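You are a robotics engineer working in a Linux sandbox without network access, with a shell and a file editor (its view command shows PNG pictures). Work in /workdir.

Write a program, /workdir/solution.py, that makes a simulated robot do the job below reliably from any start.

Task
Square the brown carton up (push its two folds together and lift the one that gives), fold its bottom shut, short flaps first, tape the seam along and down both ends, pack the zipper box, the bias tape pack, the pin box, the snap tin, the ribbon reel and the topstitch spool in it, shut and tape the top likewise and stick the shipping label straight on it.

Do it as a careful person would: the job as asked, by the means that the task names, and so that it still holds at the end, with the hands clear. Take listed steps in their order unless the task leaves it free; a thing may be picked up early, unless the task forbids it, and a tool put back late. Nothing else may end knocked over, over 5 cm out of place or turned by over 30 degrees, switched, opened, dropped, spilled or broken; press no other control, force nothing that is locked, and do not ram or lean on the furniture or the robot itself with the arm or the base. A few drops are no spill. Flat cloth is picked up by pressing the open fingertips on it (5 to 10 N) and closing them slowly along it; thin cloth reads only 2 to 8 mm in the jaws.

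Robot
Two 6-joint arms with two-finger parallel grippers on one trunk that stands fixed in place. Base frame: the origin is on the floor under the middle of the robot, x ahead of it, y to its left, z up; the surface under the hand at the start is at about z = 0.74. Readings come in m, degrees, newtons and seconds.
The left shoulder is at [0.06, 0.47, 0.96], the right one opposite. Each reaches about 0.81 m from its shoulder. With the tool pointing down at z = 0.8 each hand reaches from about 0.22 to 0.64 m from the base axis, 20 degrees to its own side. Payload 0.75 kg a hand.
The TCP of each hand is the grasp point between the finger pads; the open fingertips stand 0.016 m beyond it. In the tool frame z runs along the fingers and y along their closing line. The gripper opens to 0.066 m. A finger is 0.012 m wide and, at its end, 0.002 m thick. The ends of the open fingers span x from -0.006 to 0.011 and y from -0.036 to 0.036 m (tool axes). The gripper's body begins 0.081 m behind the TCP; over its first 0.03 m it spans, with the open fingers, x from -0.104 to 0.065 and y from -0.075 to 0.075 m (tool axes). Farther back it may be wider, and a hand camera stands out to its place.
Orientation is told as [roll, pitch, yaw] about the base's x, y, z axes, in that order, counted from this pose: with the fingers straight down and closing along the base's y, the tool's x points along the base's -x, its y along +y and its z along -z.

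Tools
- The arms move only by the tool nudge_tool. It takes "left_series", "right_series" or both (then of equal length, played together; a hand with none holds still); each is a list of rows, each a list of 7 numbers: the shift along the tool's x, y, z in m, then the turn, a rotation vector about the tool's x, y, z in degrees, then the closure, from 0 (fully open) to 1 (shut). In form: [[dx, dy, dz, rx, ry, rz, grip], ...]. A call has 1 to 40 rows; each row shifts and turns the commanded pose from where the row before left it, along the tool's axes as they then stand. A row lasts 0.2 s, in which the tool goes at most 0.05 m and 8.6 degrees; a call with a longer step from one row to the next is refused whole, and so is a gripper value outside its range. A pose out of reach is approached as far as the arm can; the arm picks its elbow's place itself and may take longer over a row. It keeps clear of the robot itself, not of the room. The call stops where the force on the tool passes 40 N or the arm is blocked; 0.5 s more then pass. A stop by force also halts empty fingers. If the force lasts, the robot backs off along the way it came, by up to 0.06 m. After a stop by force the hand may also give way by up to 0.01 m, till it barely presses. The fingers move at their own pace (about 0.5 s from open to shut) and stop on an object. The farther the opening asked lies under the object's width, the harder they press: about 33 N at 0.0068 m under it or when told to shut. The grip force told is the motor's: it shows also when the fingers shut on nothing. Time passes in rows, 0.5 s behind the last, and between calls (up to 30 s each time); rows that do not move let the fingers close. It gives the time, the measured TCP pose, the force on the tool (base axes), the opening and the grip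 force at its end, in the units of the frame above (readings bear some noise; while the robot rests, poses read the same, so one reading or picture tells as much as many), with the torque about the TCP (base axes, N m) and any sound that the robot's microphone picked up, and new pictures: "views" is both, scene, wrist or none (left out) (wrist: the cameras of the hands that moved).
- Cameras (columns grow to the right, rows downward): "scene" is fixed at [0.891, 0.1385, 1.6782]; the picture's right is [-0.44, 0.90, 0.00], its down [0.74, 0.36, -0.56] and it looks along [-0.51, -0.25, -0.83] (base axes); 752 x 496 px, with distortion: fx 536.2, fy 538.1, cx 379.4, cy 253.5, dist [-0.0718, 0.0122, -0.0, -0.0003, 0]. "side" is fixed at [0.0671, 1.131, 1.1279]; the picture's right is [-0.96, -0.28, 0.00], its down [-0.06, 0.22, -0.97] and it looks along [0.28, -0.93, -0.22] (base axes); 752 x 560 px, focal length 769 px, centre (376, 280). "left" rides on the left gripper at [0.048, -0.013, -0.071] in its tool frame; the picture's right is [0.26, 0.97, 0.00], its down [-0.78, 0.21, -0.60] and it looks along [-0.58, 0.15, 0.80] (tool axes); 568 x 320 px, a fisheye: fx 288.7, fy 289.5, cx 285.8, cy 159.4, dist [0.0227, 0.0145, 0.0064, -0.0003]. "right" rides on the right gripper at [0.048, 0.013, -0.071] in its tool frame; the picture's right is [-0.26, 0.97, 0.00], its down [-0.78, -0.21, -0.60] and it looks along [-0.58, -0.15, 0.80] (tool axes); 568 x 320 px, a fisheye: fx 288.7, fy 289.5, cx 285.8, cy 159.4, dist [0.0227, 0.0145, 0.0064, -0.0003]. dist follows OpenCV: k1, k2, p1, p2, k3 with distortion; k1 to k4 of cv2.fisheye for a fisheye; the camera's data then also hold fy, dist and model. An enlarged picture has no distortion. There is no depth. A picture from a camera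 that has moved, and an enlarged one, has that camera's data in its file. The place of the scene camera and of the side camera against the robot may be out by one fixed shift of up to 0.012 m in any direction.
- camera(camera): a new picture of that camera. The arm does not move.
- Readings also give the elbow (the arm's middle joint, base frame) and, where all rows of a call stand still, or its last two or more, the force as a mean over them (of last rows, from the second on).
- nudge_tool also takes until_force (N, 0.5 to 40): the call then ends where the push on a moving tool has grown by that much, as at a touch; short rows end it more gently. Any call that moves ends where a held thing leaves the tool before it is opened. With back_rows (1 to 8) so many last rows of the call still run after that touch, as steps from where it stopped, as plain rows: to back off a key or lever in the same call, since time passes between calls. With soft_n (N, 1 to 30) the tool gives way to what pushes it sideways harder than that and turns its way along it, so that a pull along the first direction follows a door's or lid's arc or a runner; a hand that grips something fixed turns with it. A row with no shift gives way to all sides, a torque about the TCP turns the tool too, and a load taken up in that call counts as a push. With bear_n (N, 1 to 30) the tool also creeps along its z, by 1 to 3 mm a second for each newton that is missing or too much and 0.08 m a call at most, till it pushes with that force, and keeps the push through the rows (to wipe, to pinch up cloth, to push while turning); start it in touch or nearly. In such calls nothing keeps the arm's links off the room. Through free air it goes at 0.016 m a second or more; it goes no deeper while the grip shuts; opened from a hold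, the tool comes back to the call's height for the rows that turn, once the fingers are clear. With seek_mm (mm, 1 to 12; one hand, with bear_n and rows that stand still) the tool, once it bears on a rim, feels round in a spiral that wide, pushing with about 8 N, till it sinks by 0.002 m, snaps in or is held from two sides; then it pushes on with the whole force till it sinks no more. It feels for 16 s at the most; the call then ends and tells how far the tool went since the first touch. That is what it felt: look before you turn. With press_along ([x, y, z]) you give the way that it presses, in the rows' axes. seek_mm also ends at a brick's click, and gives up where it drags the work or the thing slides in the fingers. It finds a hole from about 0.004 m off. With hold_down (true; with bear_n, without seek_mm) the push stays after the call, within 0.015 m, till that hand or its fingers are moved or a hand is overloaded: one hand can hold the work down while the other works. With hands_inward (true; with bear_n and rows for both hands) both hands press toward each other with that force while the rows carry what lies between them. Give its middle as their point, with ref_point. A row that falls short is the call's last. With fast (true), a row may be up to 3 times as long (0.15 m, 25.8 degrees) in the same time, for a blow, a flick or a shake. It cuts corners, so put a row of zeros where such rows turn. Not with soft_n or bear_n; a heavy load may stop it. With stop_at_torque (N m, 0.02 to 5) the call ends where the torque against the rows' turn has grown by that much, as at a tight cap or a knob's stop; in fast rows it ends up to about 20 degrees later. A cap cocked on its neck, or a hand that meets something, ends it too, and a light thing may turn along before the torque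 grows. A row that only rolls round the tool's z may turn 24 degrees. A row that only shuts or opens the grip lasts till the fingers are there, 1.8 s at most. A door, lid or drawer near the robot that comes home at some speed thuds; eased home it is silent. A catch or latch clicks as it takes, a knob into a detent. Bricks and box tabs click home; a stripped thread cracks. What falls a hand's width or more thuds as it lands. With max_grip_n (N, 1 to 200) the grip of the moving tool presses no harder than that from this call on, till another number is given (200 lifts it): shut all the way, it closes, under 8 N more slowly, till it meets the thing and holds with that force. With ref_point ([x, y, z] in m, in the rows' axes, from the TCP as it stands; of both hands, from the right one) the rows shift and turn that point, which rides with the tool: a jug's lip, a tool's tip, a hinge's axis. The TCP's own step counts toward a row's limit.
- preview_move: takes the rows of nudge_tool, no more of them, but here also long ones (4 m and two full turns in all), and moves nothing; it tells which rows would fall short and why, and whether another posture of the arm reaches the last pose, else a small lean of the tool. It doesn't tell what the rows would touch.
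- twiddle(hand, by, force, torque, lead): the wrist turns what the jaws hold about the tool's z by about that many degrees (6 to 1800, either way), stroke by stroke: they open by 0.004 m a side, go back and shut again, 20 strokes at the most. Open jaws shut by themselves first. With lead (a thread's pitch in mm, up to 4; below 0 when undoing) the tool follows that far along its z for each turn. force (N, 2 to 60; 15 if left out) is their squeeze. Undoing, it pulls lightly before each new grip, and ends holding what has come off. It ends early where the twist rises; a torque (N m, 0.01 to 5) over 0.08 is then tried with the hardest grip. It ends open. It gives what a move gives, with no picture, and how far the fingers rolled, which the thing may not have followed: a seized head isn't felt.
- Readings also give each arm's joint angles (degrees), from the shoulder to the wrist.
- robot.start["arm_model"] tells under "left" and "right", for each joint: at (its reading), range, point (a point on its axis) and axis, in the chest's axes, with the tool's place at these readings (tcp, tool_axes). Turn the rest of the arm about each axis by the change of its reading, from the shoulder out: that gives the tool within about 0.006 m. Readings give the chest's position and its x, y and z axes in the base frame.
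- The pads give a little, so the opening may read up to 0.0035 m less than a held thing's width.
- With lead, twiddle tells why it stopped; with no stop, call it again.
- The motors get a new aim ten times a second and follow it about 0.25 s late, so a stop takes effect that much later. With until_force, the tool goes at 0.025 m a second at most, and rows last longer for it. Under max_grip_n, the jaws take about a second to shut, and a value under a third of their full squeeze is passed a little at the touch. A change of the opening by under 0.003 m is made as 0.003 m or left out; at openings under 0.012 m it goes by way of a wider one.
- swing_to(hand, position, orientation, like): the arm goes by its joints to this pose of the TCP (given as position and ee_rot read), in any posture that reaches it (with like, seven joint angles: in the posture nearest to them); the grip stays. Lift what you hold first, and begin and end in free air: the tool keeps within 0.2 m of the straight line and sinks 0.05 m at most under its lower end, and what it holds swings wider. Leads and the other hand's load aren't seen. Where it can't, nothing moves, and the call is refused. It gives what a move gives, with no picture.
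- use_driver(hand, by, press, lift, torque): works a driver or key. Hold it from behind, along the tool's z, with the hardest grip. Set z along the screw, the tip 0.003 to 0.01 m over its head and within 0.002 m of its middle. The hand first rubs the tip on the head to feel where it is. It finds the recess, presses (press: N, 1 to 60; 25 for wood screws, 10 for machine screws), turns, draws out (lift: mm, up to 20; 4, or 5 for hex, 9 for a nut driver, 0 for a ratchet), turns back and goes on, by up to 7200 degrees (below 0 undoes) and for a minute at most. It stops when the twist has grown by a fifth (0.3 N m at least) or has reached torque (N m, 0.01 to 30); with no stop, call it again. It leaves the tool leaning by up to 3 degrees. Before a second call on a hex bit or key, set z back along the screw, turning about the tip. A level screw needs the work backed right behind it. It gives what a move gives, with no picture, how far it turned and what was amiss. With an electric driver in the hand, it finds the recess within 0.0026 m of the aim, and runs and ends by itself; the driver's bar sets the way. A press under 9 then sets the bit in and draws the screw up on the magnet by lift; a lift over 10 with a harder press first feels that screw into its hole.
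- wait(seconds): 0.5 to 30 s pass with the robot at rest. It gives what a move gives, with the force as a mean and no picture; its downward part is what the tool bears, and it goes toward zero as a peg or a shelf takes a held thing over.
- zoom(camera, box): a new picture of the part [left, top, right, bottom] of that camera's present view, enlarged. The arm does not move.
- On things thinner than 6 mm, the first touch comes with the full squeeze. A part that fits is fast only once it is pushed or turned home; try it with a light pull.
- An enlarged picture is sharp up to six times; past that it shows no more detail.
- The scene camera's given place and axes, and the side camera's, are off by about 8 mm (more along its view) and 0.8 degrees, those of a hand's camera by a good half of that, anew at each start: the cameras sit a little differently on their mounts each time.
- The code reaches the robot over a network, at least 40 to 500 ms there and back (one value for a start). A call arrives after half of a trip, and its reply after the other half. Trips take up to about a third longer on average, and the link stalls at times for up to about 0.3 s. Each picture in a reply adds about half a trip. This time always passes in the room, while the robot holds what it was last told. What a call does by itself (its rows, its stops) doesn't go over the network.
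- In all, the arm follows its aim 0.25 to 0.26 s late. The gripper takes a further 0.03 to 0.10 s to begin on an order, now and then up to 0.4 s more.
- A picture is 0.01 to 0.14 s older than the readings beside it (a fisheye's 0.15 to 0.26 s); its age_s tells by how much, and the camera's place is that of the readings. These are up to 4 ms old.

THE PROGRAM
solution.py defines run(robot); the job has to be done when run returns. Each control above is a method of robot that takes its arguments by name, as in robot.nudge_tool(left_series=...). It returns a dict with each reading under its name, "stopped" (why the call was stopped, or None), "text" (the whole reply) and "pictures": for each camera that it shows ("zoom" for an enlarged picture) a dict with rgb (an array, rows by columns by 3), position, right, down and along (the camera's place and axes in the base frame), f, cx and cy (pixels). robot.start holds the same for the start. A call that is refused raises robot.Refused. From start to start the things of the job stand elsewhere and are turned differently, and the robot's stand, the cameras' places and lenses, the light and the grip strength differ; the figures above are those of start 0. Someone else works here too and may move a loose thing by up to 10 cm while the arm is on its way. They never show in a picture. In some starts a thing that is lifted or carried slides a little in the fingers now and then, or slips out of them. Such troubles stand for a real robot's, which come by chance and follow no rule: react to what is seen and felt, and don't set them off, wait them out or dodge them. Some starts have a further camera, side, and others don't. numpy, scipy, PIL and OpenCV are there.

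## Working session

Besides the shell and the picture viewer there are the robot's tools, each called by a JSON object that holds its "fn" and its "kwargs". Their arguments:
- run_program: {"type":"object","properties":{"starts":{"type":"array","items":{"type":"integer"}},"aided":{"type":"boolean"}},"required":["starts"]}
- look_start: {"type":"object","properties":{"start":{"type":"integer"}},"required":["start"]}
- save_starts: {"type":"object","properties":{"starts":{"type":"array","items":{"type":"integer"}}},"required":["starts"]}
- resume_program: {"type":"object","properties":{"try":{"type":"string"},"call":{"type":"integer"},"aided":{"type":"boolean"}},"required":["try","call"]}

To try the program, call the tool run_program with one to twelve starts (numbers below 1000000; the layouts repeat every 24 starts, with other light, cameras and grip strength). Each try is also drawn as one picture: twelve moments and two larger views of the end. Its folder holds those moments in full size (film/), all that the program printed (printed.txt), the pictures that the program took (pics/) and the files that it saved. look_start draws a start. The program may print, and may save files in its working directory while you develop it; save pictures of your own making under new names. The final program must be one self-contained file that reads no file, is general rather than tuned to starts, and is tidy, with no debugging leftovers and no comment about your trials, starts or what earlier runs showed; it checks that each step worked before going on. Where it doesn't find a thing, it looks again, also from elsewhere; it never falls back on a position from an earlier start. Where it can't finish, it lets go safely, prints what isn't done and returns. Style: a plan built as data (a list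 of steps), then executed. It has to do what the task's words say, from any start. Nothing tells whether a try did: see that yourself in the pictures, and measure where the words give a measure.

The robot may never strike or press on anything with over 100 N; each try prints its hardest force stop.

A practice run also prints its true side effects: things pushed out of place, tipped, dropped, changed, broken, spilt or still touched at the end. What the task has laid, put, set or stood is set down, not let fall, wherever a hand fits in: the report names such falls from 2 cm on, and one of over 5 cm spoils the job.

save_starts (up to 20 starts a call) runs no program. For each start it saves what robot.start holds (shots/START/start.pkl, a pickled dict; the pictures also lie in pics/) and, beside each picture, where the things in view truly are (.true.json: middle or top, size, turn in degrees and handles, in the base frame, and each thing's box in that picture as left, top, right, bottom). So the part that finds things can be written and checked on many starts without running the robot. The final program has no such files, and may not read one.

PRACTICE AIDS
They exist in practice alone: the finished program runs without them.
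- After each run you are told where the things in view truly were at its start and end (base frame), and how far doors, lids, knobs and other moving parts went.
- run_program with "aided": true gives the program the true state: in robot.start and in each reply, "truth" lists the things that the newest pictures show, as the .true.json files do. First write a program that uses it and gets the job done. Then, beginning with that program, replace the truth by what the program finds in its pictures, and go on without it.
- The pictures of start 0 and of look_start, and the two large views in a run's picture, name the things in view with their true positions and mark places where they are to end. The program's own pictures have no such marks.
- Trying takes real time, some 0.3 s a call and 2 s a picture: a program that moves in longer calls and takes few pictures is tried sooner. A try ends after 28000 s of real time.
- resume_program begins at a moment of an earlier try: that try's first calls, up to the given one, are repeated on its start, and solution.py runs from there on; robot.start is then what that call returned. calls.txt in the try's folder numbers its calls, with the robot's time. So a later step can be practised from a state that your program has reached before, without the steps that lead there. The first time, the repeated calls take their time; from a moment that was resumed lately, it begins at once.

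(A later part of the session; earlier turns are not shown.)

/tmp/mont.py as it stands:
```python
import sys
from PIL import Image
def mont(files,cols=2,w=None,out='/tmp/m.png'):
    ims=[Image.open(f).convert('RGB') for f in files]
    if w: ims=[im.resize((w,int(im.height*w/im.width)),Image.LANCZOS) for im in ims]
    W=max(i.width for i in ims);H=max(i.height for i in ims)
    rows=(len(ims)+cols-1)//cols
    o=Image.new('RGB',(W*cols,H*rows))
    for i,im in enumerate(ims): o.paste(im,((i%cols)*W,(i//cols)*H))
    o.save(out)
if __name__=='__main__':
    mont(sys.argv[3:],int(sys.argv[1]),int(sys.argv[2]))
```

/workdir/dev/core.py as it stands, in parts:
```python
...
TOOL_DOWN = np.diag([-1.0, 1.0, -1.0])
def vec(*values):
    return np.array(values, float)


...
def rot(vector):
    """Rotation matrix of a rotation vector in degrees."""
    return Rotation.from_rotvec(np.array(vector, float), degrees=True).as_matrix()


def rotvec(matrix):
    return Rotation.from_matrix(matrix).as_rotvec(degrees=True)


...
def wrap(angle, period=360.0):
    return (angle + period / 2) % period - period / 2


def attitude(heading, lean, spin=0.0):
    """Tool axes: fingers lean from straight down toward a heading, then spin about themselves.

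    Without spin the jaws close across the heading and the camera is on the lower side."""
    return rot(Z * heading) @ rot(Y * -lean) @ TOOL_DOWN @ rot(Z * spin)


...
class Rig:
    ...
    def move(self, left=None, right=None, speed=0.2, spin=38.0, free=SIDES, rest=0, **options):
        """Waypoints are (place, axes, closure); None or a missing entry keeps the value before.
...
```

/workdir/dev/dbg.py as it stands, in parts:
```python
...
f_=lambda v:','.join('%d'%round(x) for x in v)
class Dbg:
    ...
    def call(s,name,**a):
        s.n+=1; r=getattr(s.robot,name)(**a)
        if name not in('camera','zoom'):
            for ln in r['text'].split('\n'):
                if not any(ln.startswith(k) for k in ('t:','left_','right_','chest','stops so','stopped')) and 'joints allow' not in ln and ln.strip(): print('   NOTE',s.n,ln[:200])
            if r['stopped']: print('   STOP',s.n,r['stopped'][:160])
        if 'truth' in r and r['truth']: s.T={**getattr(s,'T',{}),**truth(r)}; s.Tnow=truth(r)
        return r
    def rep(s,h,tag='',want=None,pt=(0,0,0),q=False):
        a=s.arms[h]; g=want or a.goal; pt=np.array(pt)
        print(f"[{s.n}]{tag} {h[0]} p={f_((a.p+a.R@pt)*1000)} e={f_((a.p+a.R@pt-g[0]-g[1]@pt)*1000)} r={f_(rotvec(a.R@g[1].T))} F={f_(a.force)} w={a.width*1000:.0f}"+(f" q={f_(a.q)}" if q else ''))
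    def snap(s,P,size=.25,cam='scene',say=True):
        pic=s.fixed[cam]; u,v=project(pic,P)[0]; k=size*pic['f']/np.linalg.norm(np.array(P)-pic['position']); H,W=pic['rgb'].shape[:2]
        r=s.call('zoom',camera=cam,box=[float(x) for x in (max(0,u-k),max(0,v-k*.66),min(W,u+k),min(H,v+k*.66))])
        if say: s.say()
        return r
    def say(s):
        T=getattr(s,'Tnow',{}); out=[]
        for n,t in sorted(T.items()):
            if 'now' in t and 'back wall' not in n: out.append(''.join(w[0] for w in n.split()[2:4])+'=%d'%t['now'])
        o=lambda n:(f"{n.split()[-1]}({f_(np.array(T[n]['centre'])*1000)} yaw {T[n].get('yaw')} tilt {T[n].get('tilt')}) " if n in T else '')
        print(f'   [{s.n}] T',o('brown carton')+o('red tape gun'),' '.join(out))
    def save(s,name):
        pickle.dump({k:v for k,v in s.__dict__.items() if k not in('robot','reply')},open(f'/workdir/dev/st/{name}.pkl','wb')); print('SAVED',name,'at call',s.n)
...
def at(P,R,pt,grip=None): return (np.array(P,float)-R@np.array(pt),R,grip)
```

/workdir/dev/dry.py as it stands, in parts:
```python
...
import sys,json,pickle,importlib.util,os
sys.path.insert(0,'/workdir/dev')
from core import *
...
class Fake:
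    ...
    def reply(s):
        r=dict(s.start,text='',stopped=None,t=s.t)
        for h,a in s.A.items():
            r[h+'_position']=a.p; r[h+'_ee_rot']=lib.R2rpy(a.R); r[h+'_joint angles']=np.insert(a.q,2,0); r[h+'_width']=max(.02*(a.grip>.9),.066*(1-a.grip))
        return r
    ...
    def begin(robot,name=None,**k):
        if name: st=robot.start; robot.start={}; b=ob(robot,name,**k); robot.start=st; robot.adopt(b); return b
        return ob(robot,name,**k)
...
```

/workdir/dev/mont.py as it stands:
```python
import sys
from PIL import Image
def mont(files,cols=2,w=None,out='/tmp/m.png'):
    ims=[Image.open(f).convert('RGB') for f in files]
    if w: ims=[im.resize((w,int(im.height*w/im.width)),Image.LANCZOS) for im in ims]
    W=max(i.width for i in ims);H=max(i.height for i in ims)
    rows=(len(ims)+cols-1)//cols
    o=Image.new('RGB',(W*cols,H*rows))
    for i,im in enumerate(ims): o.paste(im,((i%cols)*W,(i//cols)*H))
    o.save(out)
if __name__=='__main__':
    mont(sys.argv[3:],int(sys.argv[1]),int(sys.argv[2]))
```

{"fn": "resume_program", "kwargs": {"try": "024_start23", "call": 23, "aided": true}}

```text
start 23: the program ran to its end; ended at 92 s after 17 calls; force stops 0; side effects: parcel front bottom is still touched; picture: runs/025_start23/film.png
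truly, at the start (base frame, m): brown carton middle [0.477, -0.055, 0.742], turned -90.0 degrees; zipper box middle [0.337, 0.163, 0.754], turned -59.0 degrees; brown carton inside top [0.432, -0.055, 0.828], turned -90.0 degrees; bias tape pack middle [0.474, 0.132, 0.751], turned 70.0 degrees; pin box middle [0.558, 0.334, 0.752], turned 9.0 degrees; snap tin middle [0.445, 0.342, 0.755], turned 91.0 degrees; ribbon reel middle [0.467, 0.267, 0.754], turned 104.0 degrees; topstitch spool middle [0.377, 0.316, 0.768], turned 40.0 degrees; shipping label middle [0.672, 0.21, 0.815], turned -90.0 degrees; brown carton left bottom flap middle [0.387, -0.02, 0.749], turned to 0.0 degrees (shut 90.0, open 0.0); brown carton front bottom flap middle [0.383, -0.055, 0.742], turned to 0.0 degrees (shut 90.0, open 0.0); brown carton back bottom flap middle [0.383, -0.225, 0.752], turned to 0.0 degrees (shut 90.0, open 0.0); brown carton left wall middle [0.477, -0.02, 0.749], turned to 2.0 degrees (shut 90.0, open 0.0); brown carton right bottom flap middle [0.387, -0.26, 0.745], turned to -0.0 degrees (shut 90.0, open 0.0); brown carton back wall middle [0.477, -0.225, 0.752], turned to 178.0 degrees (shut 90.0, open 0.0); brown carton right wall middle [0.477, -0.26, 0.745], turned to 2.0 degrees (shut 90.0, open 0.0)
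truly, at the end (base frame, m): brown carton middle [0.509, -0.023, 0.742], turned -90.0 degrees; zipper box middle [0.337, 0.163, 0.754], turned -59.0 degrees; brown carton inside top [0.464, -0.023, 0.828], turned -90.0 degrees; bias tape pack middle [0.472, 0.162, 0.751], turned 80.0 degrees; pin box middle [0.558, 0.334, 0.752], turned 9.0 degrees; snap tin middle [0.445, 0.342, 0.755], turned 91.0 degrees; ribbon reel middle [0.467, 0.267, 0.754], turned 104.0 degrees; topstitch spool middle [0.377, 0.316, 0.768], turned 40.0 degrees; shipping label middle [0.672, 0.21, 0.815], turned -90.0 degrees; brown carton front bottom flap middle [0.415, -0.024, 0.743], turned to 1.2 degrees (shut 90.0, open 0.0); brown carton right bottom flap middle [0.42, -0.164, 0.826], turned to 0.2 degrees (shut 90.0, open 0.0); brown carton right wall middle [0.51, -0.163, 0.826], turned to 77.5 degrees (shut 90.0, open 0.0); brown carton back bottom flap middle [0.415, -0.06, 0.911], turned to 0.0 degrees (shut 90.0, open 0.0); brown carton left bottom flap middle [0.418, 0.08, 0.827], turned to -0.9 degrees (shut 90.0, open 0.0); brown carton right top flap middle [0.599, -0.163, 0.826], turned to -0.0 degrees (shut 90.0, open 0.0); brown carton back wall middle [0.509, -0.06, 0.911], turned to 102.5 degrees (shut 90.0, open 0.0)
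truly, parts that move: brown carton left bottom flap turns from 90 (shut) to 0 (open) degrees: 0 at the start, -1.1 to 0 on the way, -0.9 at the end; brown carton front bottom flap turns from 90 (shut) to 0 (open) degrees: 0 at the start, -0.3 to 1.2 on the way, 1.2 at the end; brown carton back bottom flap turns from 90 (shut) to 0 (open) degrees: 0 at the start, 0 to 0 on the way, 0 at the end; brown carton left wall turns from 90 (shut) to 0 (open) degrees: 2 at the start, 2 to 39.1 on the way, 39 at the end; brown carton right bottom flap turns from 90 (shut) to 0 (open) degrees: -0 at the start, -0 to 0.2 on the way, 0.2 at the end; brown carton back wall turns from 90 (shut) to 0 (open) degrees: 178 at the start, 45 to 178 on the way, 102.5 at the end; brown carton right wall turns from 90 (shut) to 0 (open) degrees: 2 at the start, 2 to 135 on the way, 77.5 at the end; brown carton right top flap turns from 90 (shut) to 0 (open) degrees: -0 at the start, -0 to -0 on the way, -0 at the end
[24]arc3 r p=459,-329,748 e=-1,0,0 r=0,0,0 F=-2,0,2 w=66
   [25] T carton(500,-52,742 yaw -90.0 tilt 0)  bb=0 fb=0 lb=-1 rb=0 rt=0 rw=15
[26]arc92 r p=461,-168,896 e=-2,-2,-1 r=0,0,0 F=-4,-3,0 w=66
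   [27] T carton(500,-52,742 yaw -90.0 tilt 0)  bb=0 bt=0 fb=0 rb=0 rt=0 rw=93
[29]held arc3 r p=460,-328,747 e=-1,0,-1 r=0,0,0 F=-3,0,2 w=66
   [30] T carton(500,-52,742 yaw -90.0 tilt 0)  bb=0 fb=0 lb=-1 rb=0 rt=0 rw=15
[31]arc120 r p=463,-94,876 e=-1,-2,0 r=0,0,0 F=-3,-3,1 w=66
   [32] T carton(500,-52,742 yaw -90.0 tilt 0)  bb=0 bt=0 fb=0 rb=0 rt=0 rw=123
[33]arc20 r p=459,-320,793 e=-2,-1,0 r=0,0,0 F=0,-1,2 w=66
   [34] T carton(500,-51,742 yaw -90.0 tilt 0)  bb=0 fb=0 lb=-1 rb=0 rt=0 rw=32
[35]arc145 r p=474,-43,857 e=8,0,27 r=2,-1,-1 F=-7,-14,20 w=65
   [36] T carton(510,-25,742 yaw -89.0 tilt 0)  bb=0 bt=-2 fb=0 rb=0 rt=0 rw=135
[37]arc30 r p=458,-307,818 e=-2,0,0 r=0,0,0 F=0,-1,2 w=66
   [38] T carton(509,-23,742 yaw -90.0 tilt 0)  bb=0 fb=1 lb=0 rb=0 rt=0 rw=77
   [40] T carton(509,-23,742 yaw -90.0 tilt 0)  bb=0 fb=1 lb=0 rb=0 rt=0 rw=77
SAVED sq2 at call 40
```

```bash
cd /workdir
cat > solution.py <<'E'
import sys
sys.path.insert(0,'/workdir/dev')
from dbg import *
def run(robot):
    b=begin(robot); r=b.right
    G=rot(Z*10); g0=vec(.506,-.496,0); P=lambda u,v,z:g0+G@vec(u,v,z)
    R=attitude(10,0,0)
    RL=attitude(-60,45,0); lt=vec(0,0,.016)
    b.move(right=[(P(-.05,-.017,.9),R,0),(P(-.05,-.017,.83),)],left=at((.47,0,.85),RL,lt,1)); b.call('camera',camera='right')
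    b.move(right=(P(-.05,-.017,.764),),speed=.08); b.rep('right','at'); b.call('camera',camera='right')
    b.move(right=(None,None,1),rest=3,free=()); b.rep('right','shut')
    b.move(right=(P(-.05,-.017,.90),),speed=.08,free=()); b.rep('right','lift'); b.call('wait',seconds=1); print(b.reply['right_wrist_torque'],b.reply['right_gripper_force']); b.call('camera',camera='right'); b.snap(r.p+vec(.05,0,0),.22); b.snap(r.p+vec(.05,0,0),.22,'side')
    b.save('gun1')
    H=lambda phi: rot(Y*phi)@np.c_[Z,X,Y]
    ro=vec(-.191,-.033,-.004)
    b.move(right=[(vec(.47,-.42,1.02),),at((.55,-.15,.83),H(0),ro)],left=at((.47,0,.742),RL,lt),free=()); b.rep('right','hang',None,ro,True); b.call('camera',camera='right'); b.snap(r.p-vec(0,0,.1),.25); b.snap(r.p-vec(0,0,.1),.25,'side')
    b.save('gun2')
E
python3 dev/dry.py 23 v 2>&1 | tail -8
```

```text
[3]at r p=460,-522,764 e=0,0,0 r=0,0,0 F=1,1,1 w=66
[5]shut r p=460,-522,764 e=0,0,0 r=0,0,0 F=1,1,1 w=20
[6]lift r p=460,-522,900 e=0,0,0 r=0,0,0 F=1,1,1 w=20
[0.01, 0.0, 0.0] 0.0
[11]hang r p=550,-150,828 e=0,0,-2 r=0,0,0 F=1,1,1 w=20 q=13,46,65,95,77,69
dry ok, t=15
```

{"fn": "run_program", "kwargs": {"starts": [23], "aided": true}}

```text
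start 23: the program ran to its end; ended at 20 s after 14 calls; force stops 0; side effects: parcel left is still touched; parcel gun is still touched; picture: runs/026_start23/film.png
truly, at the start (base frame, m): brown carton middle [0.477, -0.055, 0.742], turned -90.0 degrees; zipper box middle [0.337, 0.163, 0.754], turned -59.0 degrees; brown carton inside top [0.432, -0.055, 0.828], turned -90.0 degrees; bias tape pack middle [0.474, 0.132, 0.751], turned 70.0 degrees; pin box middle [0.558, 0.334, 0.752], turned 9.0 degrees; snap tin middle [0.445, 0.342, 0.755], turned 91.0 degrees; ribbon reel middle [0.467, 0.267, 0.754], turned 104.0 degrees; topstitch spool middle [0.377, 0.316, 0.768], turned 40.0 degrees; shipping label middle [0.672, 0.21, 0.815], turned -90.0 degrees; brown carton left bottom flap middle [0.387, -0.02, 0.749], turned to 0.0 degrees (shut 90.0, open 0.0); brown carton front bottom flap middle [0.383, -0.055, 0.742], turned to 0.0 degrees (shut 90.0, open 0.0); brown carton back bottom flap middle [0.383, -0.225, 0.752], turned to 0.0 degrees (shut 90.0, open 0.0); brown carton left wall middle [0.477, -0.02, 0.749], turned to 2.0 degrees (shut 90.0, open 0.0); brown carton right bottom flap middle [0.387, -0.26, 0.745], turned to -0.0 degrees (shut 90.0, open 0.0); brown carton back wall middle [0.477, -0.225, 0.752], turned to 178.0 degrees (shut 90.0, open 0.0); brown carton right wall middle [0.477, -0.26, 0.745], turned to 2.0 degrees (shut 90.0, open 0.0)
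truly, at the end (base frame, m): brown carton middle [0.482, -0.061, 0.742], turned -90.0 degrees; zipper box middle [0.337, 0.163, 0.754], turned -59.0 degrees; brown carton inside top [0.437, -0.061, 0.828], turned -90.0 degrees; bias tape pack middle [0.474, 0.132, 0.751], turned 70.0 degrees; pin box middle [0.558, 0.334, 0.752], turned 9.0 degrees; snap tin middle [0.445, 0.342, 0.755], turned 91.0 degrees; ribbon reel middle [0.467, 0.267, 0.754], turned 104.0 degrees; topstitch spool middle [0.377, 0.316, 0.768], turned 40.0 degrees; shipping label middle [0.672, 0.21, 0.815], turned -90.0 degrees; brown carton left wall middle [0.482, -0.026, 0.749], turned to 2.0 degrees (shut 90.0, open 0.0); brown carton left bottom flap middle [0.392, -0.025, 0.749], turned to 0.0 degrees (shut 90.0, open 0.0); red tape gun middle [0.592, -0.108, 0.947], turned 94.0 degrees; brown carton front bottom flap middle [0.388, -0.06, 0.742], turned to 0.0 degrees (shut 90.0, open 0.0); brown carton left top flap middle [0.572, -0.026, 0.749], turned to 0.0 degrees (shut 90.0, open 0.0); brown carton front top flap middle [0.575, -0.061, 0.742], turned to 0.0 degrees (shut 90.0, open 0.0); brown carton back wall middle [0.481, -0.231, 0.752], turned to 178.0 degrees (shut 90.0, open 0.0)
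truly, parts that move: brown carton left bottom flap turns from 90 (shut) to 0 (open) degrees: 0 at the start, 0 to 0 on the way, 0 at the end; brown carton front bottom flap turns from 90 (shut) to 0 (open) degrees: 0 at the start, 0 to 0 on the way, 0 at the end; brown carton back bottom flap turns from 90 (shut) to 0 (open) degrees: 0 at the start, 0 to 0 on the way, 0 at the end; brown carton left wall turns from 90 (shut) to 0 (open) degrees: 2 at the start, 2 to 2 on the way, 2 at the end; brown carton right bottom flap turns from 90 (shut) to 0 (open) degrees: -0 at the start, -0 to -0 on the way, -0 at the end; brown carton back wall turns from 90 (shut) to 0 (open) degrees: 178 at the start, 178 to 178 on the way, 178 at the end; brown carton right wall turns from 90 (shut) to 0 (open) degrees: 2 at the start, 2 to 2 on the way, 2 at the end; brown carton left top flap turns from 90 (shut) to 0 (open) degrees: 0 at the start, 0 to 0 on the way, 0 at the end
[3]at r p=459,-521,764 e=0,0,0 r=0,0,0 F=2,0,2 w=66
[5]shut r p=458,-520,761 e=-1,0,-2 r=0,0,0 F=-3,-1,3 w=22
[6]lift r p=459,-521,893 e=-1,1,-7 r=0,1,0 F=0,0,-7 w=22
[-0.14, 0.15, 0.03] 24.7
   [9] T carton(477,-55,742 yaw -90.0 tilt 0) gun(502,-495,861 yaw 11.0 tilt 40)  fb=0 ft=0 lb=0 lt=0 lw=2
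   [10] T carton(477,-55,742 yaw -90.0 tilt 0) gun(502,-495,861 yaw 11.0 tilt 40)  fb=0 ft=0 lb=0 lt=0 lw=2
SAVED gun1 at call 10
[11]hang r p=546,-153,816 e=-4,-3,-14 r=-1,1,1 F=5,3,-5 w=22 q=14,47,65,94,78,69
   [13] T carton(481,-61,742 yaw -90.0 tilt 0) gun(592,-108,947 yaw 94.0 tilt 124)  fb=0 ft=0 lb=0 lt=0 lw=2
   [14] T carton(481,-61,742 yaw -90.0 tilt 0) gun(592,-108,947 yaw 94.0 tilt 124)  fb=0 ft=0 lb=0 lt=0 lw=2
SAVED gun2 at call 14
```

```bash
cd /workdir/runs/026_start23/pics; ls *.png | tr '\n' ' '; python3 /workdir/dev/mont.py 3 520 $(ls *.png | grep -v 000_)
```

```text
000_left.png 000_right.png 000_scene.png 000_side.png 002_right.png 005_right.png 010_right.png 011_zoom.png 012_zoom.png 015_right.png 016_zoom.png 017_zoom.png 
```

View /tmp/m.png

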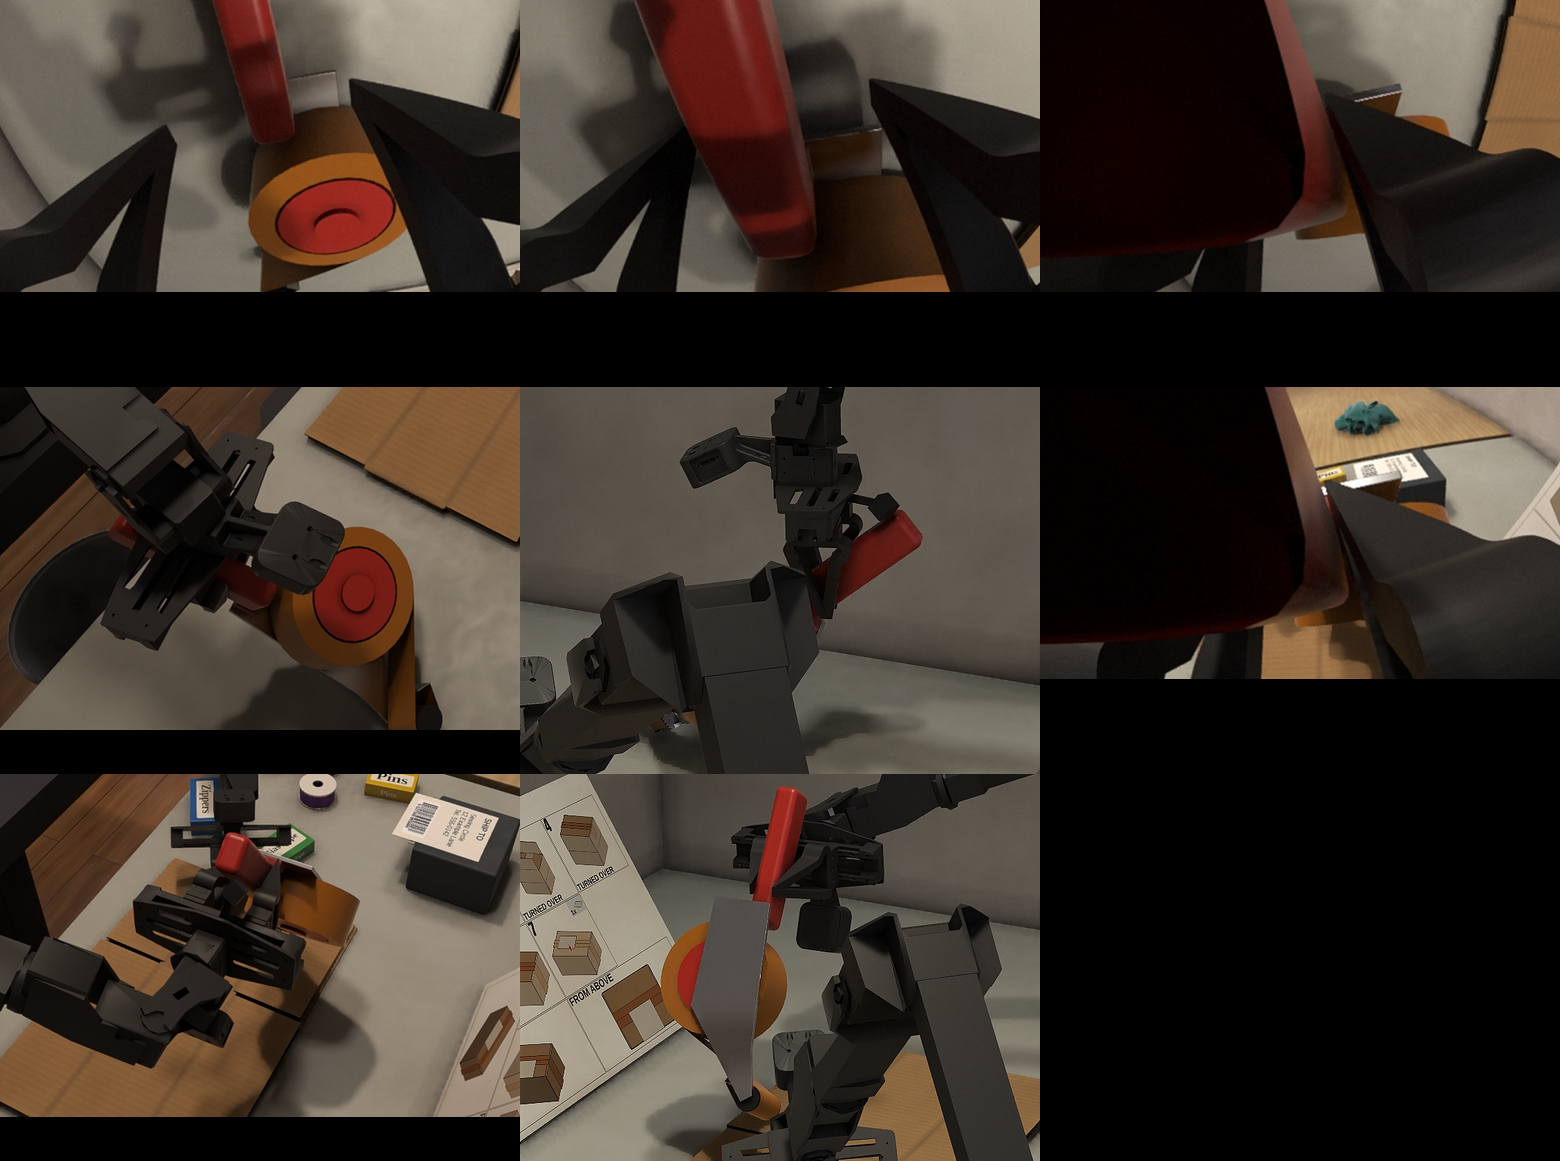

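```bash
cd /workdir; cat >> dev/dbg.py <<'E'
from scipy.optimize import least_squares
def gun_true(b,guess):
    t=b.T['red tape gun']; c=np.array(t['centre']); h=np.array(t['handles'][0])
    def res(x):
        G=rot(x)@guess; hz=np.hypot(G[0,0],G[1,0])
        return np.r_[(G@vec(-.093,-.017,0)-(h-c))*1000,np.degrees(np.arccos(G[2,2]))-t['tilt'],wrap(np.degrees(np.arctan2(G[1,0],G[0,0]))-t['yaw'])*hz*(hz>.3)]
    s=least_squares(res,np.zeros(3)); return c,rot(s.x)@guess
def gun_in_tool(b,guess,say=True):
    r=b.right; c,G=gun_true(b,r.R@guess); Gt=r.R.T@G; ro=r.R.T@(c+G@vec(.141,-.05,0)-r.p)
    if say: print('      gun: roller',f_((c+G@vec(.141,-.05,0))*1000),'in tool',f_(ro*1000),'turn',f_(rotvec(Gt@TOOL_DOWN)),'w',f_(G[:,2]*100),'phi %.0f'%np.degrees(np.arctan2(-G[2,1],-G[2,0])))
    return Gt,ro
E
cat > solution.py <<'E'
import sys
sys.path.insert(0,'/workdir/dev')
from dbg import *
def run(robot):
    b=begin(robot,'gun2'); r=b.right
    print(b.T['red tape gun'])
    Gt,ro=gun_in_tool(b,rot(Y*35)@TOOL_DOWN)
    H=lambda phi: rot(Y*phi)@np.c_[-Z,X,-Y]@Gt.T
    def see(tag,side=False):
        b.rep('right',tag,None,ro); P=r.p+r.R@ro; b.snap(P+vec(0,0,.05),.16,say=False); gun_in_tool(b,Gt)
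        if side: b.snap(P+vec(0,0,.03),.1,'side',say=False)
    b.move(left=at((.47,.03,.742),attitude(-60,45),vec(0,0,.016)),free=())
    b.move(right=at((.57,-.17,.84),H(0),ro),free=()); see('vertical')
    b.move(right=at((.57,-.17,.762),H(0),ro),speed=.04,free=()); see('press',True)
    b.save('gun3')
    b.move(right=at((.52,-.17,.762),H(0),ro),speed=.04,free=()); see('roll')
    b.move(right=at((.45,-.17,.762),H(0),ro),speed=.04,free=()); see('roll',True)
    b.save('gun4')
E
python3 dev/dry.py 23 v 2>&1 | tail -12
```

```text
{'name': 'red tape gun', 'centre': [0.592, -0.108, 0.947], 'size': [0.307, 0.125, 0.058], 'yaw': 94.0, 'tilt': 124, 'foot_top_z': [0.802, 1.091], 'handles': [[0.578, -0.161, 1.025]]}
      gun: roller 537,-31,831 in tool -173,-41,118 turn 2,35,0 w 2,-83,-56 phi 1
[16]vertical r p=570,-170,840 e=0,0,0 r=0,0,0 F=1,1,1 w=20
      gun: roller 537,-31,831 in tool -101,-77,235 turn 4,69,2 w 2,-83,-56 phi 1
[18]press r p=570,-170,762 e=0,0,0 r=0,0,0 F=1,1,1 w=20
      gun: roller 537,-31,831 in tool -37,-76,190 turn 4,69,2 w 2,-83,-56 phi 1
[21]roll r p=520,-170,762 e=0,0,0 r=0,0,0 F=1,1,1 w=20
      gun: roller 537,-31,831 in tool -37,-26,192 turn 4,69,2 w 2,-83,-56 phi 1
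[23]roll r p=450,-170,762 e=0,0,0 r=0,0,0 F=1,1,1 w=20
      gun: roller 537,-31,831 in tool -36,44,194 turn 4,69,2 w 2,-83,-56 phi 1
dry ok, t=10
```

{"fn": "resume_program", "kwargs": {"try": "026_start23", "call": 14, "aided": true}}

```text
start 23: the program ran to its end; ended at 33 s after 11 calls; force stops 0; side effects: parcel left is still touched; parcel gun is still touched; picture: runs/027_start23/film.png
truly, at the start (base frame, m): brown carton middle [0.477, -0.055, 0.742], turned -90.0 degrees; zipper box middle [0.337, 0.163, 0.754], turned -59.0 degrees; brown carton inside top [0.432, -0.055, 0.828], turned -90.0 degrees; bias tape pack middle [0.474, 0.132, 0.751], turned 70.0 degrees; pin box middle [0.558, 0.334, 0.752], turned 9.0 degrees; snap tin middle [0.445, 0.342, 0.755], turned 91.0 degrees; ribbon reel middle [0.467, 0.267, 0.754], turned 104.0 degrees; topstitch spool middle [0.377, 0.316, 0.768], turned 40.0 degrees; shipping label middle [0.672, 0.21, 0.815], turned -90.0 degrees; brown carton left bottom flap middle [0.387, -0.02, 0.749], turned to 0.0 degrees (shut 90.0, open 0.0); brown carton front bottom flap middle [0.383, -0.055, 0.742], turned to 0.0 degrees (shut 90.0, open 0.0); brown carton back bottom flap middle [0.383, -0.225, 0.752], turned to 0.0 degrees (shut 90.0, open 0.0); brown carton left wall middle [0.477, -0.02, 0.749], turned to 2.0 degrees (shut 90.0, open 0.0); brown carton right bottom flap middle [0.387, -0.26, 0.745], turned to -0.0 degrees (shut 90.0, open 0.0); brown carton back wall middle [0.477, -0.225, 0.752], turned to 178.0 degrees (shut 90.0, open 0.0); brown carton right wall middle [0.477, -0.26, 0.745], turned to 2.0 degrees (shut 90.0, open 0.0)
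truly, at the end (base frame, m): brown carton middle [0.478, -0.034, 0.742], turned -88.0 degrees; zipper box middle [0.337, 0.163, 0.754], turned -59.0 degrees; brown carton inside top [0.434, -0.036, 0.828], turned -88.0 degrees; bias tape pack middle [0.474, 0.132, 0.751], turned 70.0 degrees; pin box middle [0.558, 0.334, 0.752], turned 9.0 degrees; snap tin middle [0.445, 0.342, 0.755], turned 91.0 degrees; ribbon reel middle [0.467, 0.267, 0.754], turned 104.0 degrees; topstitch spool middle [0.377, 0.316, 0.768], turned 40.0 degrees; shipping label middle [0.672, 0.21, 0.815], turned -90.0 degrees; brown carton left wall middle [0.477, 0.001, 0.749], turned to 2.0 degrees (shut 90.0, open 0.0); brown carton left bottom flap middle [0.388, -0.002, 0.749], turned to 0.0 degrees (shut 90.0, open 0.0); red tape gun middle [0.501, -0.17, 0.907], turned -80.0 degrees; brown carton front bottom flap middle [0.385, -0.037, 0.742], turned to 0.0 degrees (shut 90.0, open 0.0); brown carton left top flap middle [0.567, 0.003, 0.749], turned to 0.0 degrees (shut 90.0, open 0.0); brown carton front top flap middle [0.572, -0.032, 0.742], turned to 0.0 degrees (shut 90.0, open 0.0); brown carton back wall middle [0.483, -0.204, 0.752], turned to 178.0 degrees (shut 90.0, open 0.0)
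truly, parts that move: brown carton left bottom flap turns from 90 (shut) to 0 (open) degrees: 0 at the start, 0 to 0 on the way, 0 at the end; brown carton front bottom flap turns from 90 (shut) to 0 (open) degrees: 0 at the start, 0 to 0 on the way, 0 at the end; brown carton back bottom flap turns from 90 (shut) to 0 (open) degrees: 0 at the start, 0 to 0 on the way, 0 at the end; brown carton left wall turns from 90 (shut) to 0 (open) degrees: 2 at the start, 2 to 2 on the way, 2 at the end; brown carton right bottom flap turns from 90 (shut) to 0 (open) degrees: -0 at the start, -0 to -0 on the way, -0 at the end; brown carton back wall turns from 90 (shut) to 0 (open) degrees: 178 at the start, 178 to 178 on the way, 178 at the end; brown carton right wall turns from 90 (shut) to 0 (open) degrees: 2 at the start, 2 to 2 on the way, 2 at the end; brown carton left top flap turns from 90 (shut) to 0 (open) degrees: 0 at the start, 0 to 0 on the way, 0 at the end
{'name': 'red tape gun', 'centre': [0.592, -0.108, 0.947], 'size': [0.307, 0.125, 0.058], 'yaw': 94.0, 'tilt': 124, 'foot_top_z': [0.802, 1.091], 'handles': [[0.578, -0.161, 1.025]]}
      gun: roller 537,-31,831 in tool -173,-41,117 turn 2,35,0 w 2,-83,-56 phi 1
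[16]vertical r p=567,-170,832 e=-3,0,-8 r=0,1,0 F=-9,-2,-6 w=22
      gun: roller 578,-169,834 in tool -171,-29,117 turn -3,34,0 w -8,-100,2 phi -1
[18]press r p=564,-161,762 e=-6,9,0 r=1,2,-1 F=6,1,9 w=22
      gun: roller 568,-163,766 in tool -172,-37,113 turn -3,33,2 w -10,-100,2 phi 2
SAVED gun3 at call 20
[21]roll r p=519,-168,762 e=-1,2,0 r=0,1,0 F=7,2,0 w=22
      gun: roller 522,-178,766 in tool -175,-37,107 turn 6,33,-2 w 7,-100,3 phi 0
[23]roll r p=450,-169,762 e=0,1,0 r=0,0,0 F=5,1,0 w=22
      gun: roller 452,-171,766 in tool -172,-38,113 turn 1,34,0 w -2,-100,2 phi -1
SAVED gun4 at call 25
```

```bash
cd /workdir/runs/027_start23/pics; python3 /workdir/dev/mont.py 3 520 $(ls *.png | grep -v 000_ | tail -6)
```

```text
(no output)
```

View /tmp/m.png

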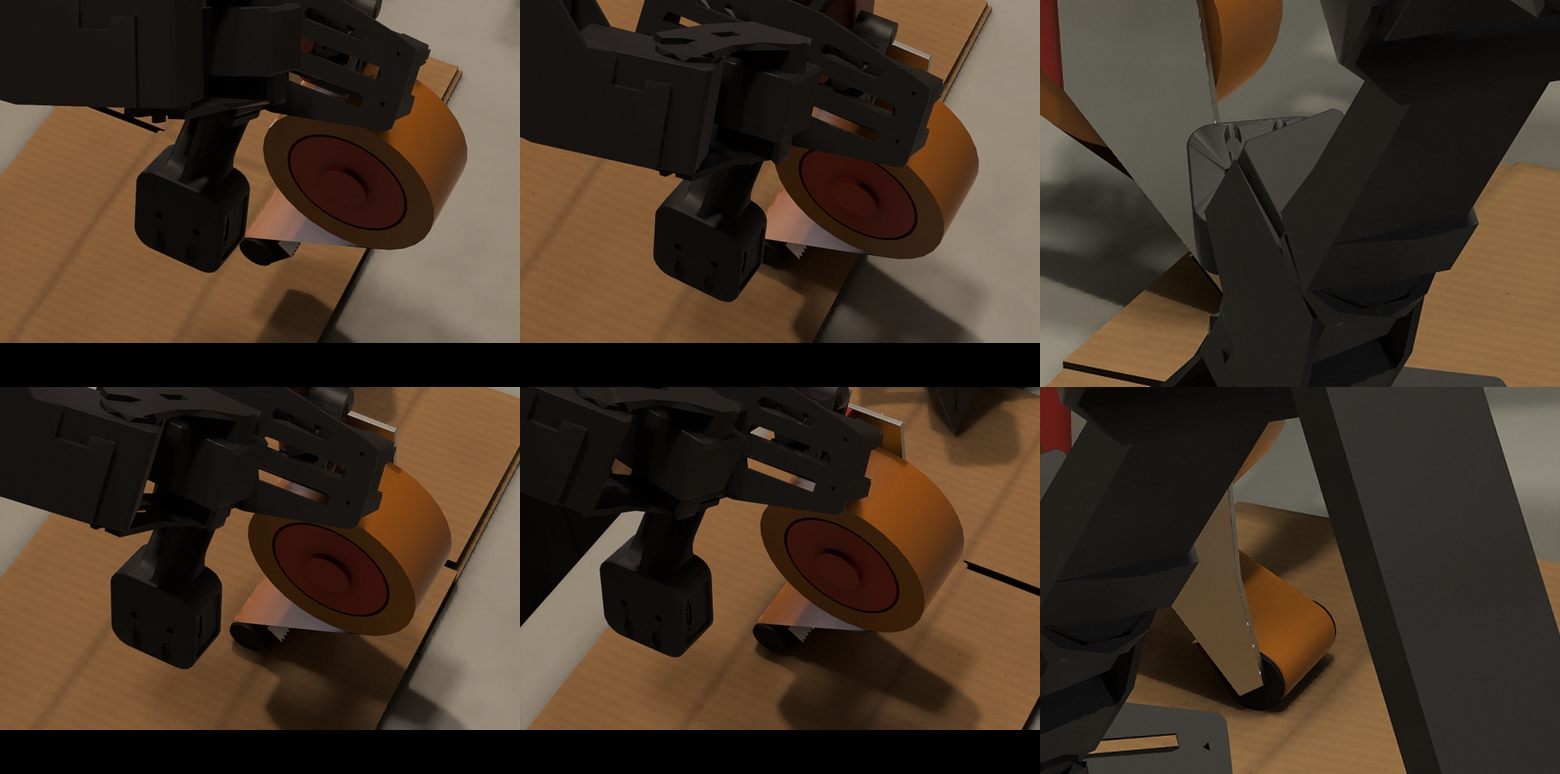

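```bash
cd /workdir; cat > solution.py <<'E'
import sys
sys.path.insert(0,'/workdir/dev')
from dbg import *
def run(robot):
    b=begin(robot,'gun4'); r=b.right
    Gt,ro=gun_in_tool(b,rot(Y*35)@TOOL_DOWN)
    H=lambda phi: rot(Y*phi)@np.c_[-Z,X,-Y]@Gt.T
    def see(tag):
        b.rep('right',tag,None,ro); P=r.p+r.R@ro; b.snap(P+vec(0.03,0,.03),.13,say=False); gun_in_tool(b,Gt)
    b.move(right=at((.45,-.17,.745),H(0),ro),speed=.04,free=(),rest=5); b.move(right=at((.39,-.17,.745),H(0),ro),speed=.04,free=()); see('hard')
    b.move(right=[at((.39,-.17,.80),H(0),ro),at((.56,-.15,.80),H(30),ro)],free=()); see('lifted30')
    b.move(right=at((.56,-.15,.752),H(30),ro),speed=.04,free=(),rest=5); see('press30')
    b.move(right=at((.48,-.15,.752),H(30),ro),speed=.04,free=()); see('roll30')
    b.move(right=[at((.48,-.15,.80),H(30),ro),at((.56,-.13,.80),H(-50),ro)],free=()); see('lifted-50')
    b.move(right=at((.56,-.13,.752),H(-50),ro),speed=.04,free=(),rest=5); b.move(right=at((.48,-.13,.752),H(-50),ro),speed=.04,free=()); see('roll-50')
E
python3 dev/dry.py 23 2>&1 | tail -2
```

```text
    raise Setback(f'the {self.side} arm does not reach {np.round(p, 3)}, joints {q}')
core.Setback: the right arm does not reach [ 0.619 -0.153  0.972], joints None
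```

```bash
cd /workdir; sed -i 's/(.56,-.15,/(.46,-.2,/g; s/(.48,-.15,/(.39,-.2,/g' solution.py; python3 dev/dry.py 23 2>&1 | tail -2
```

```text
    raise Setback(f'the {self.side} arm does not reach {np.round(p, 3)}, joints {q}')
core.Setback: the right arm does not reach [ 0.596 -0.198  0.959], joints None
```

```bash
cd /workdir; sed -i 's/(.46,-.2,/(.41,-.25,/g; s/(.39,-.2,/(.36,-.25,/g; s/H(30)/H(28)/g' solution.py; python3 dev/dry.py 23 2>&1 | tail -2
```

```text
      gun: roller 452,-171,766 in tool -170,-45,62 turn 15,30,48 w -2,-100,2 phi -1
dry ok, t=21
```

{"fn": "resume_program", "kwargs": {"try": "027_start23", "call": 25, "aided": true}}

```text
start 23: the program ran to its end; ended at 56 s after 14 calls; force stops 0; side effects: parcel left is still touched; parcel gun is still touched; picture: runs/028_start23/film.png
truly, at the start (base frame, m): brown carton middle [0.477, -0.055, 0.742], turned -90.0 degrees; zipper box middle [0.337, 0.163, 0.754], turned -59.0 degrees; brown carton inside top [0.432, -0.055, 0.828], turned -90.0 degrees; bias tape pack middle [0.474, 0.132, 0.751], turned 70.0 degrees; pin box middle [0.558, 0.334, 0.752], turned 9.0 degrees; snap tin middle [0.445, 0.342, 0.755], turned 91.0 degrees; ribbon reel middle [0.467, 0.267, 0.754], turned 104.0 degrees; topstitch spool middle [0.377, 0.316, 0.768], turned 40.0 degrees; shipping label middle [0.672, 0.21, 0.815], turned -90.0 degrees; brown carton left bottom flap middle [0.387, -0.02, 0.749], turned to 0.0 degrees (shut 90.0, open 0.0); brown carton front bottom flap middle [0.383, -0.055, 0.742], turned to 0.0 degrees (shut 90.0, open 0.0); brown carton back bottom flap middle [0.383, -0.225, 0.752], turned to 0.0 degrees (shut 90.0, open 0.0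); brown carton left wall middle [0.477, -0.02, 0.749], turned to 2.0 degrees (shut 90.0, open 0.0); brown carton right bottom flap middle [0.387, -0.26, 0.745], turned to -0.0 degrees (shut 90.0, open 0.0); brown carton back wall middle [0.477, -0.225, 0.752], turned to 178.0 degrees (shut 90.0, open 0.0); brown carton right wall middle [0.477, -0.26, 0.745], turned to 2.0 degrees (shut 90.0, open 0.0)
truly, at the end (base frame, m): brown carton middle [0.479, -0.034, 0.742], turned -89.0 degrees; zipper box middle [0.337, 0.163, 0.754], turned -59.0 degrees; brown carton inside top [0.434, -0.035, 0.828], turned -89.0 degrees; bias tape pack middle [0.474, 0.132, 0.751], turned 70.0 degrees; pin box middle [0.558, 0.334, 0.752], turned 9.0 degrees; snap tin middle [0.445, 0.342, 0.755], turned 91.0 degrees; ribbon reel middle [0.467, 0.267, 0.754], turned 104.0 degrees; topstitch spool middle [0.377, 0.316, 0.768], turned 40.0 degrees; shipping label middle [0.672, 0.21, 0.815], turned -90.0 degrees; brown carton left wall middle [0.478, 0.001, 0.749], turned to 2.0 degrees (shut 90.0, open 0.0); red tape gun middle [0.393, -0.135, 0.891], turned -11.0 degrees; brown carton left bottom flap middle [0.388, -0.001, 0.749], turned to 0.0 degrees (shut 90.0, open 0.0); brown carton front bottom flap middle [0.385, -0.037, 0.742], turned to 0.0 degrees (shut 90.0, open 0.0); brown carton left top flap middle [0.568, 0.003, 0.749], turned to 0.0 degrees (shut 90.0, open 0.0); brown carton front top flap middle [0.572, -0.032, 0.742], turned to 0.0 degrees (shut 90.0, open 0.0); brown carton back bottom flap middle [0.389, -0.207, 0.751], turned to 0.4 degrees (shut 90.0, open 0.0)
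truly, parts that move: brown carton left bottom flap turns from 90 (shut) to 0 (open) degrees: 0 at the start, 0 to 0 on the way, 0 at the end; brown carton front bottom flap turns from 90 (shut) to 0 (open) degrees: 0 at the start, 0 to 0 on the way, 0 at the end; brown carton back bottom flap turns from 90 (shut) to 0 (open) degrees: 0 at the start, 0 to 0.5 on the way, 0.4 at the end; brown carton left wall turns from 90 (shut) to 0 (open) degrees: 2 at the start, 2 to 2 on the way, 2 at the end; brown carton right bottom flap turns from 90 (shut) to 0 (open) degrees: -0 at the start, -0 to -0 on the way, -0 at the end; brown carton back wall turns from 90 (shut) to 0 (open) degrees: 178 at the start, 178 to 178 on the way, 178 at the end; brown carton right wall turns from 90 (shut) to 0 (open) degrees: 2 at the start, 2 to 2 on the way, 2 at the end; brown carton left top flap turns from 90 (shut) to 0 (open) degrees: 0 at the start, 0 to 0 on the way, 0 at the end
      gun: roller 452,-171,766 in tool -171,-38,113 turn 1,34,0 w -2,-100,2 phi -1
[27]hard r p=396,-160,763 e=6,10,18 r=2,0,-1 F=4,0,11 w=22
      gun: roller 388,-174,765 in tool -176,-45,100 turn 5,31,0 w 4,-100,2 phi 1
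[29]lifted30 r p=409,-253,795 e=-1,-3,-5 r=-1,0,0 F=-6,-1,-4 w=22
      gun: roller 413,-256,794 in tool -172,-34,111 turn 3,34,0 w 3,-100,0 phi 29
[31]press30 r p=410,-249,759 e=0,1,7 r=0,1,-1 F=3,0,7 w=22
      gun: roller 404,-253,766 in tool -171,-46,108 turn 3,33,3 w 0,-100,0 phi 33
[33]roll30 r p=358,-248,755 e=-2,2,3 r=0,1,-1 F=6,1,1 w=23
      gun: roller 349,-254,765 in tool -171,-51,106 turn 4,33,4 w 2,-100,0 phi 34
[35]lifted-50 r p=552,-132,784 e=-8,-2,-16 r=-1,2,0 F=1,0,-2 w=22
      gun: roller 542,-163,797 in tool -175,-35,79 turn 3,24,-2 w -10,-98,16 phi -49
[38]roll-50 r p=483,-131,751 e=3,-1,-1 r=0,-1,1 F=3,2,-4 w=22
      gun: roller 473,-158,767 in tool -172,-32,81 turn 2,25,-2 w -10,-99,12 phi -53
```

```bash
cd /workdir/runs/028_start23/pics; python3 /workdir/dev/mont.py 3 520 $(ls *.png | grep -v 000_ | tail -6)
```

```text
(no output)
```

View /tmp/m.png

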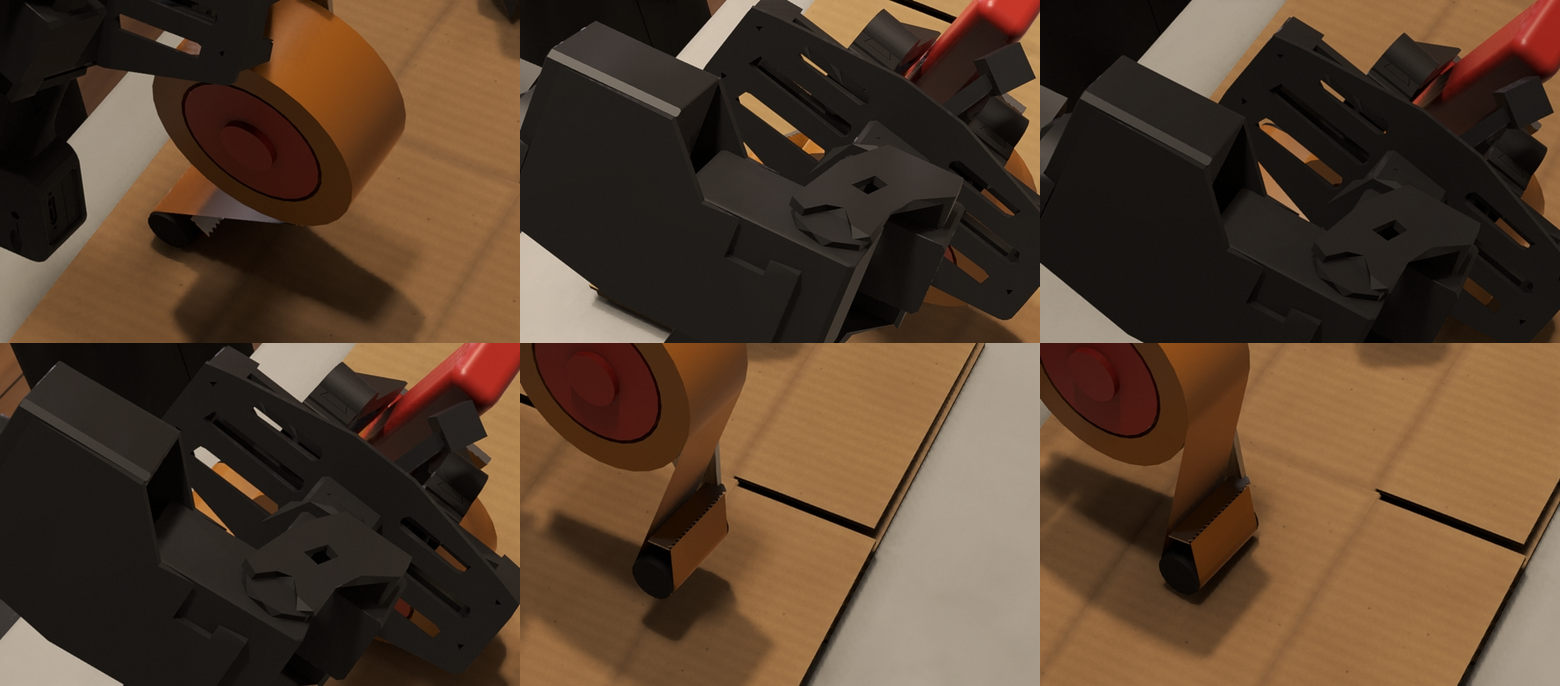

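```bash
cd /workdir; cat > solution.py <<'E'
import sys
sys.path.insert(0,'/workdir/dev')
from dbg import *
def run(robot):
    b=begin(robot,'gun4'); r=b.right
    Gt,ro=gun_in_tool(b,rot(Y*35)@TOOL_DOWN)
    H=lambda phi,yaw=0: rot(Z*yaw)@rot(Y*phi)@np.c_[-Z,X,-Y]@Gt.T
    def see(tag):
        b.rep('right',tag,None,ro); P=r.p+r.R@ro; b.snap(P+vec(0.03,0,.03),.13,say=False); gun_in_tool(b,Gt)
    b.move(left=[(b.left.p+vec(0,0,.05),),(vec(.35,.3,.95),attitude(0,0))],right=[at((.45,-.17,.80),H(0),ro),at((.49,0,.80),H(-30),ro)],free=('left',))
    b.move(right=at((.49,0,.75),H(-30),ro),speed=.04,free=(),rest=5); see('press')
    b.move(right=at((.44,0,.75),H(-30),ro),speed=.04,free=()); see('roll')
    b.move(right=at((.38,0,.75),H(-30),ro),speed=.04,free=()); see('roll')
    b.move(right=at((.38,0,.81),H(-30),ro),speed=.04,free=()); see('lift'); b.say()
E
python3 dev/dry.py 23 2>&1 | tail -2
```

```text
      gun: roller 452,-171,766 in tool -329,5,14 turn 9,32,29 w -2,-100,2 phi -1
dry ok, t=13
```

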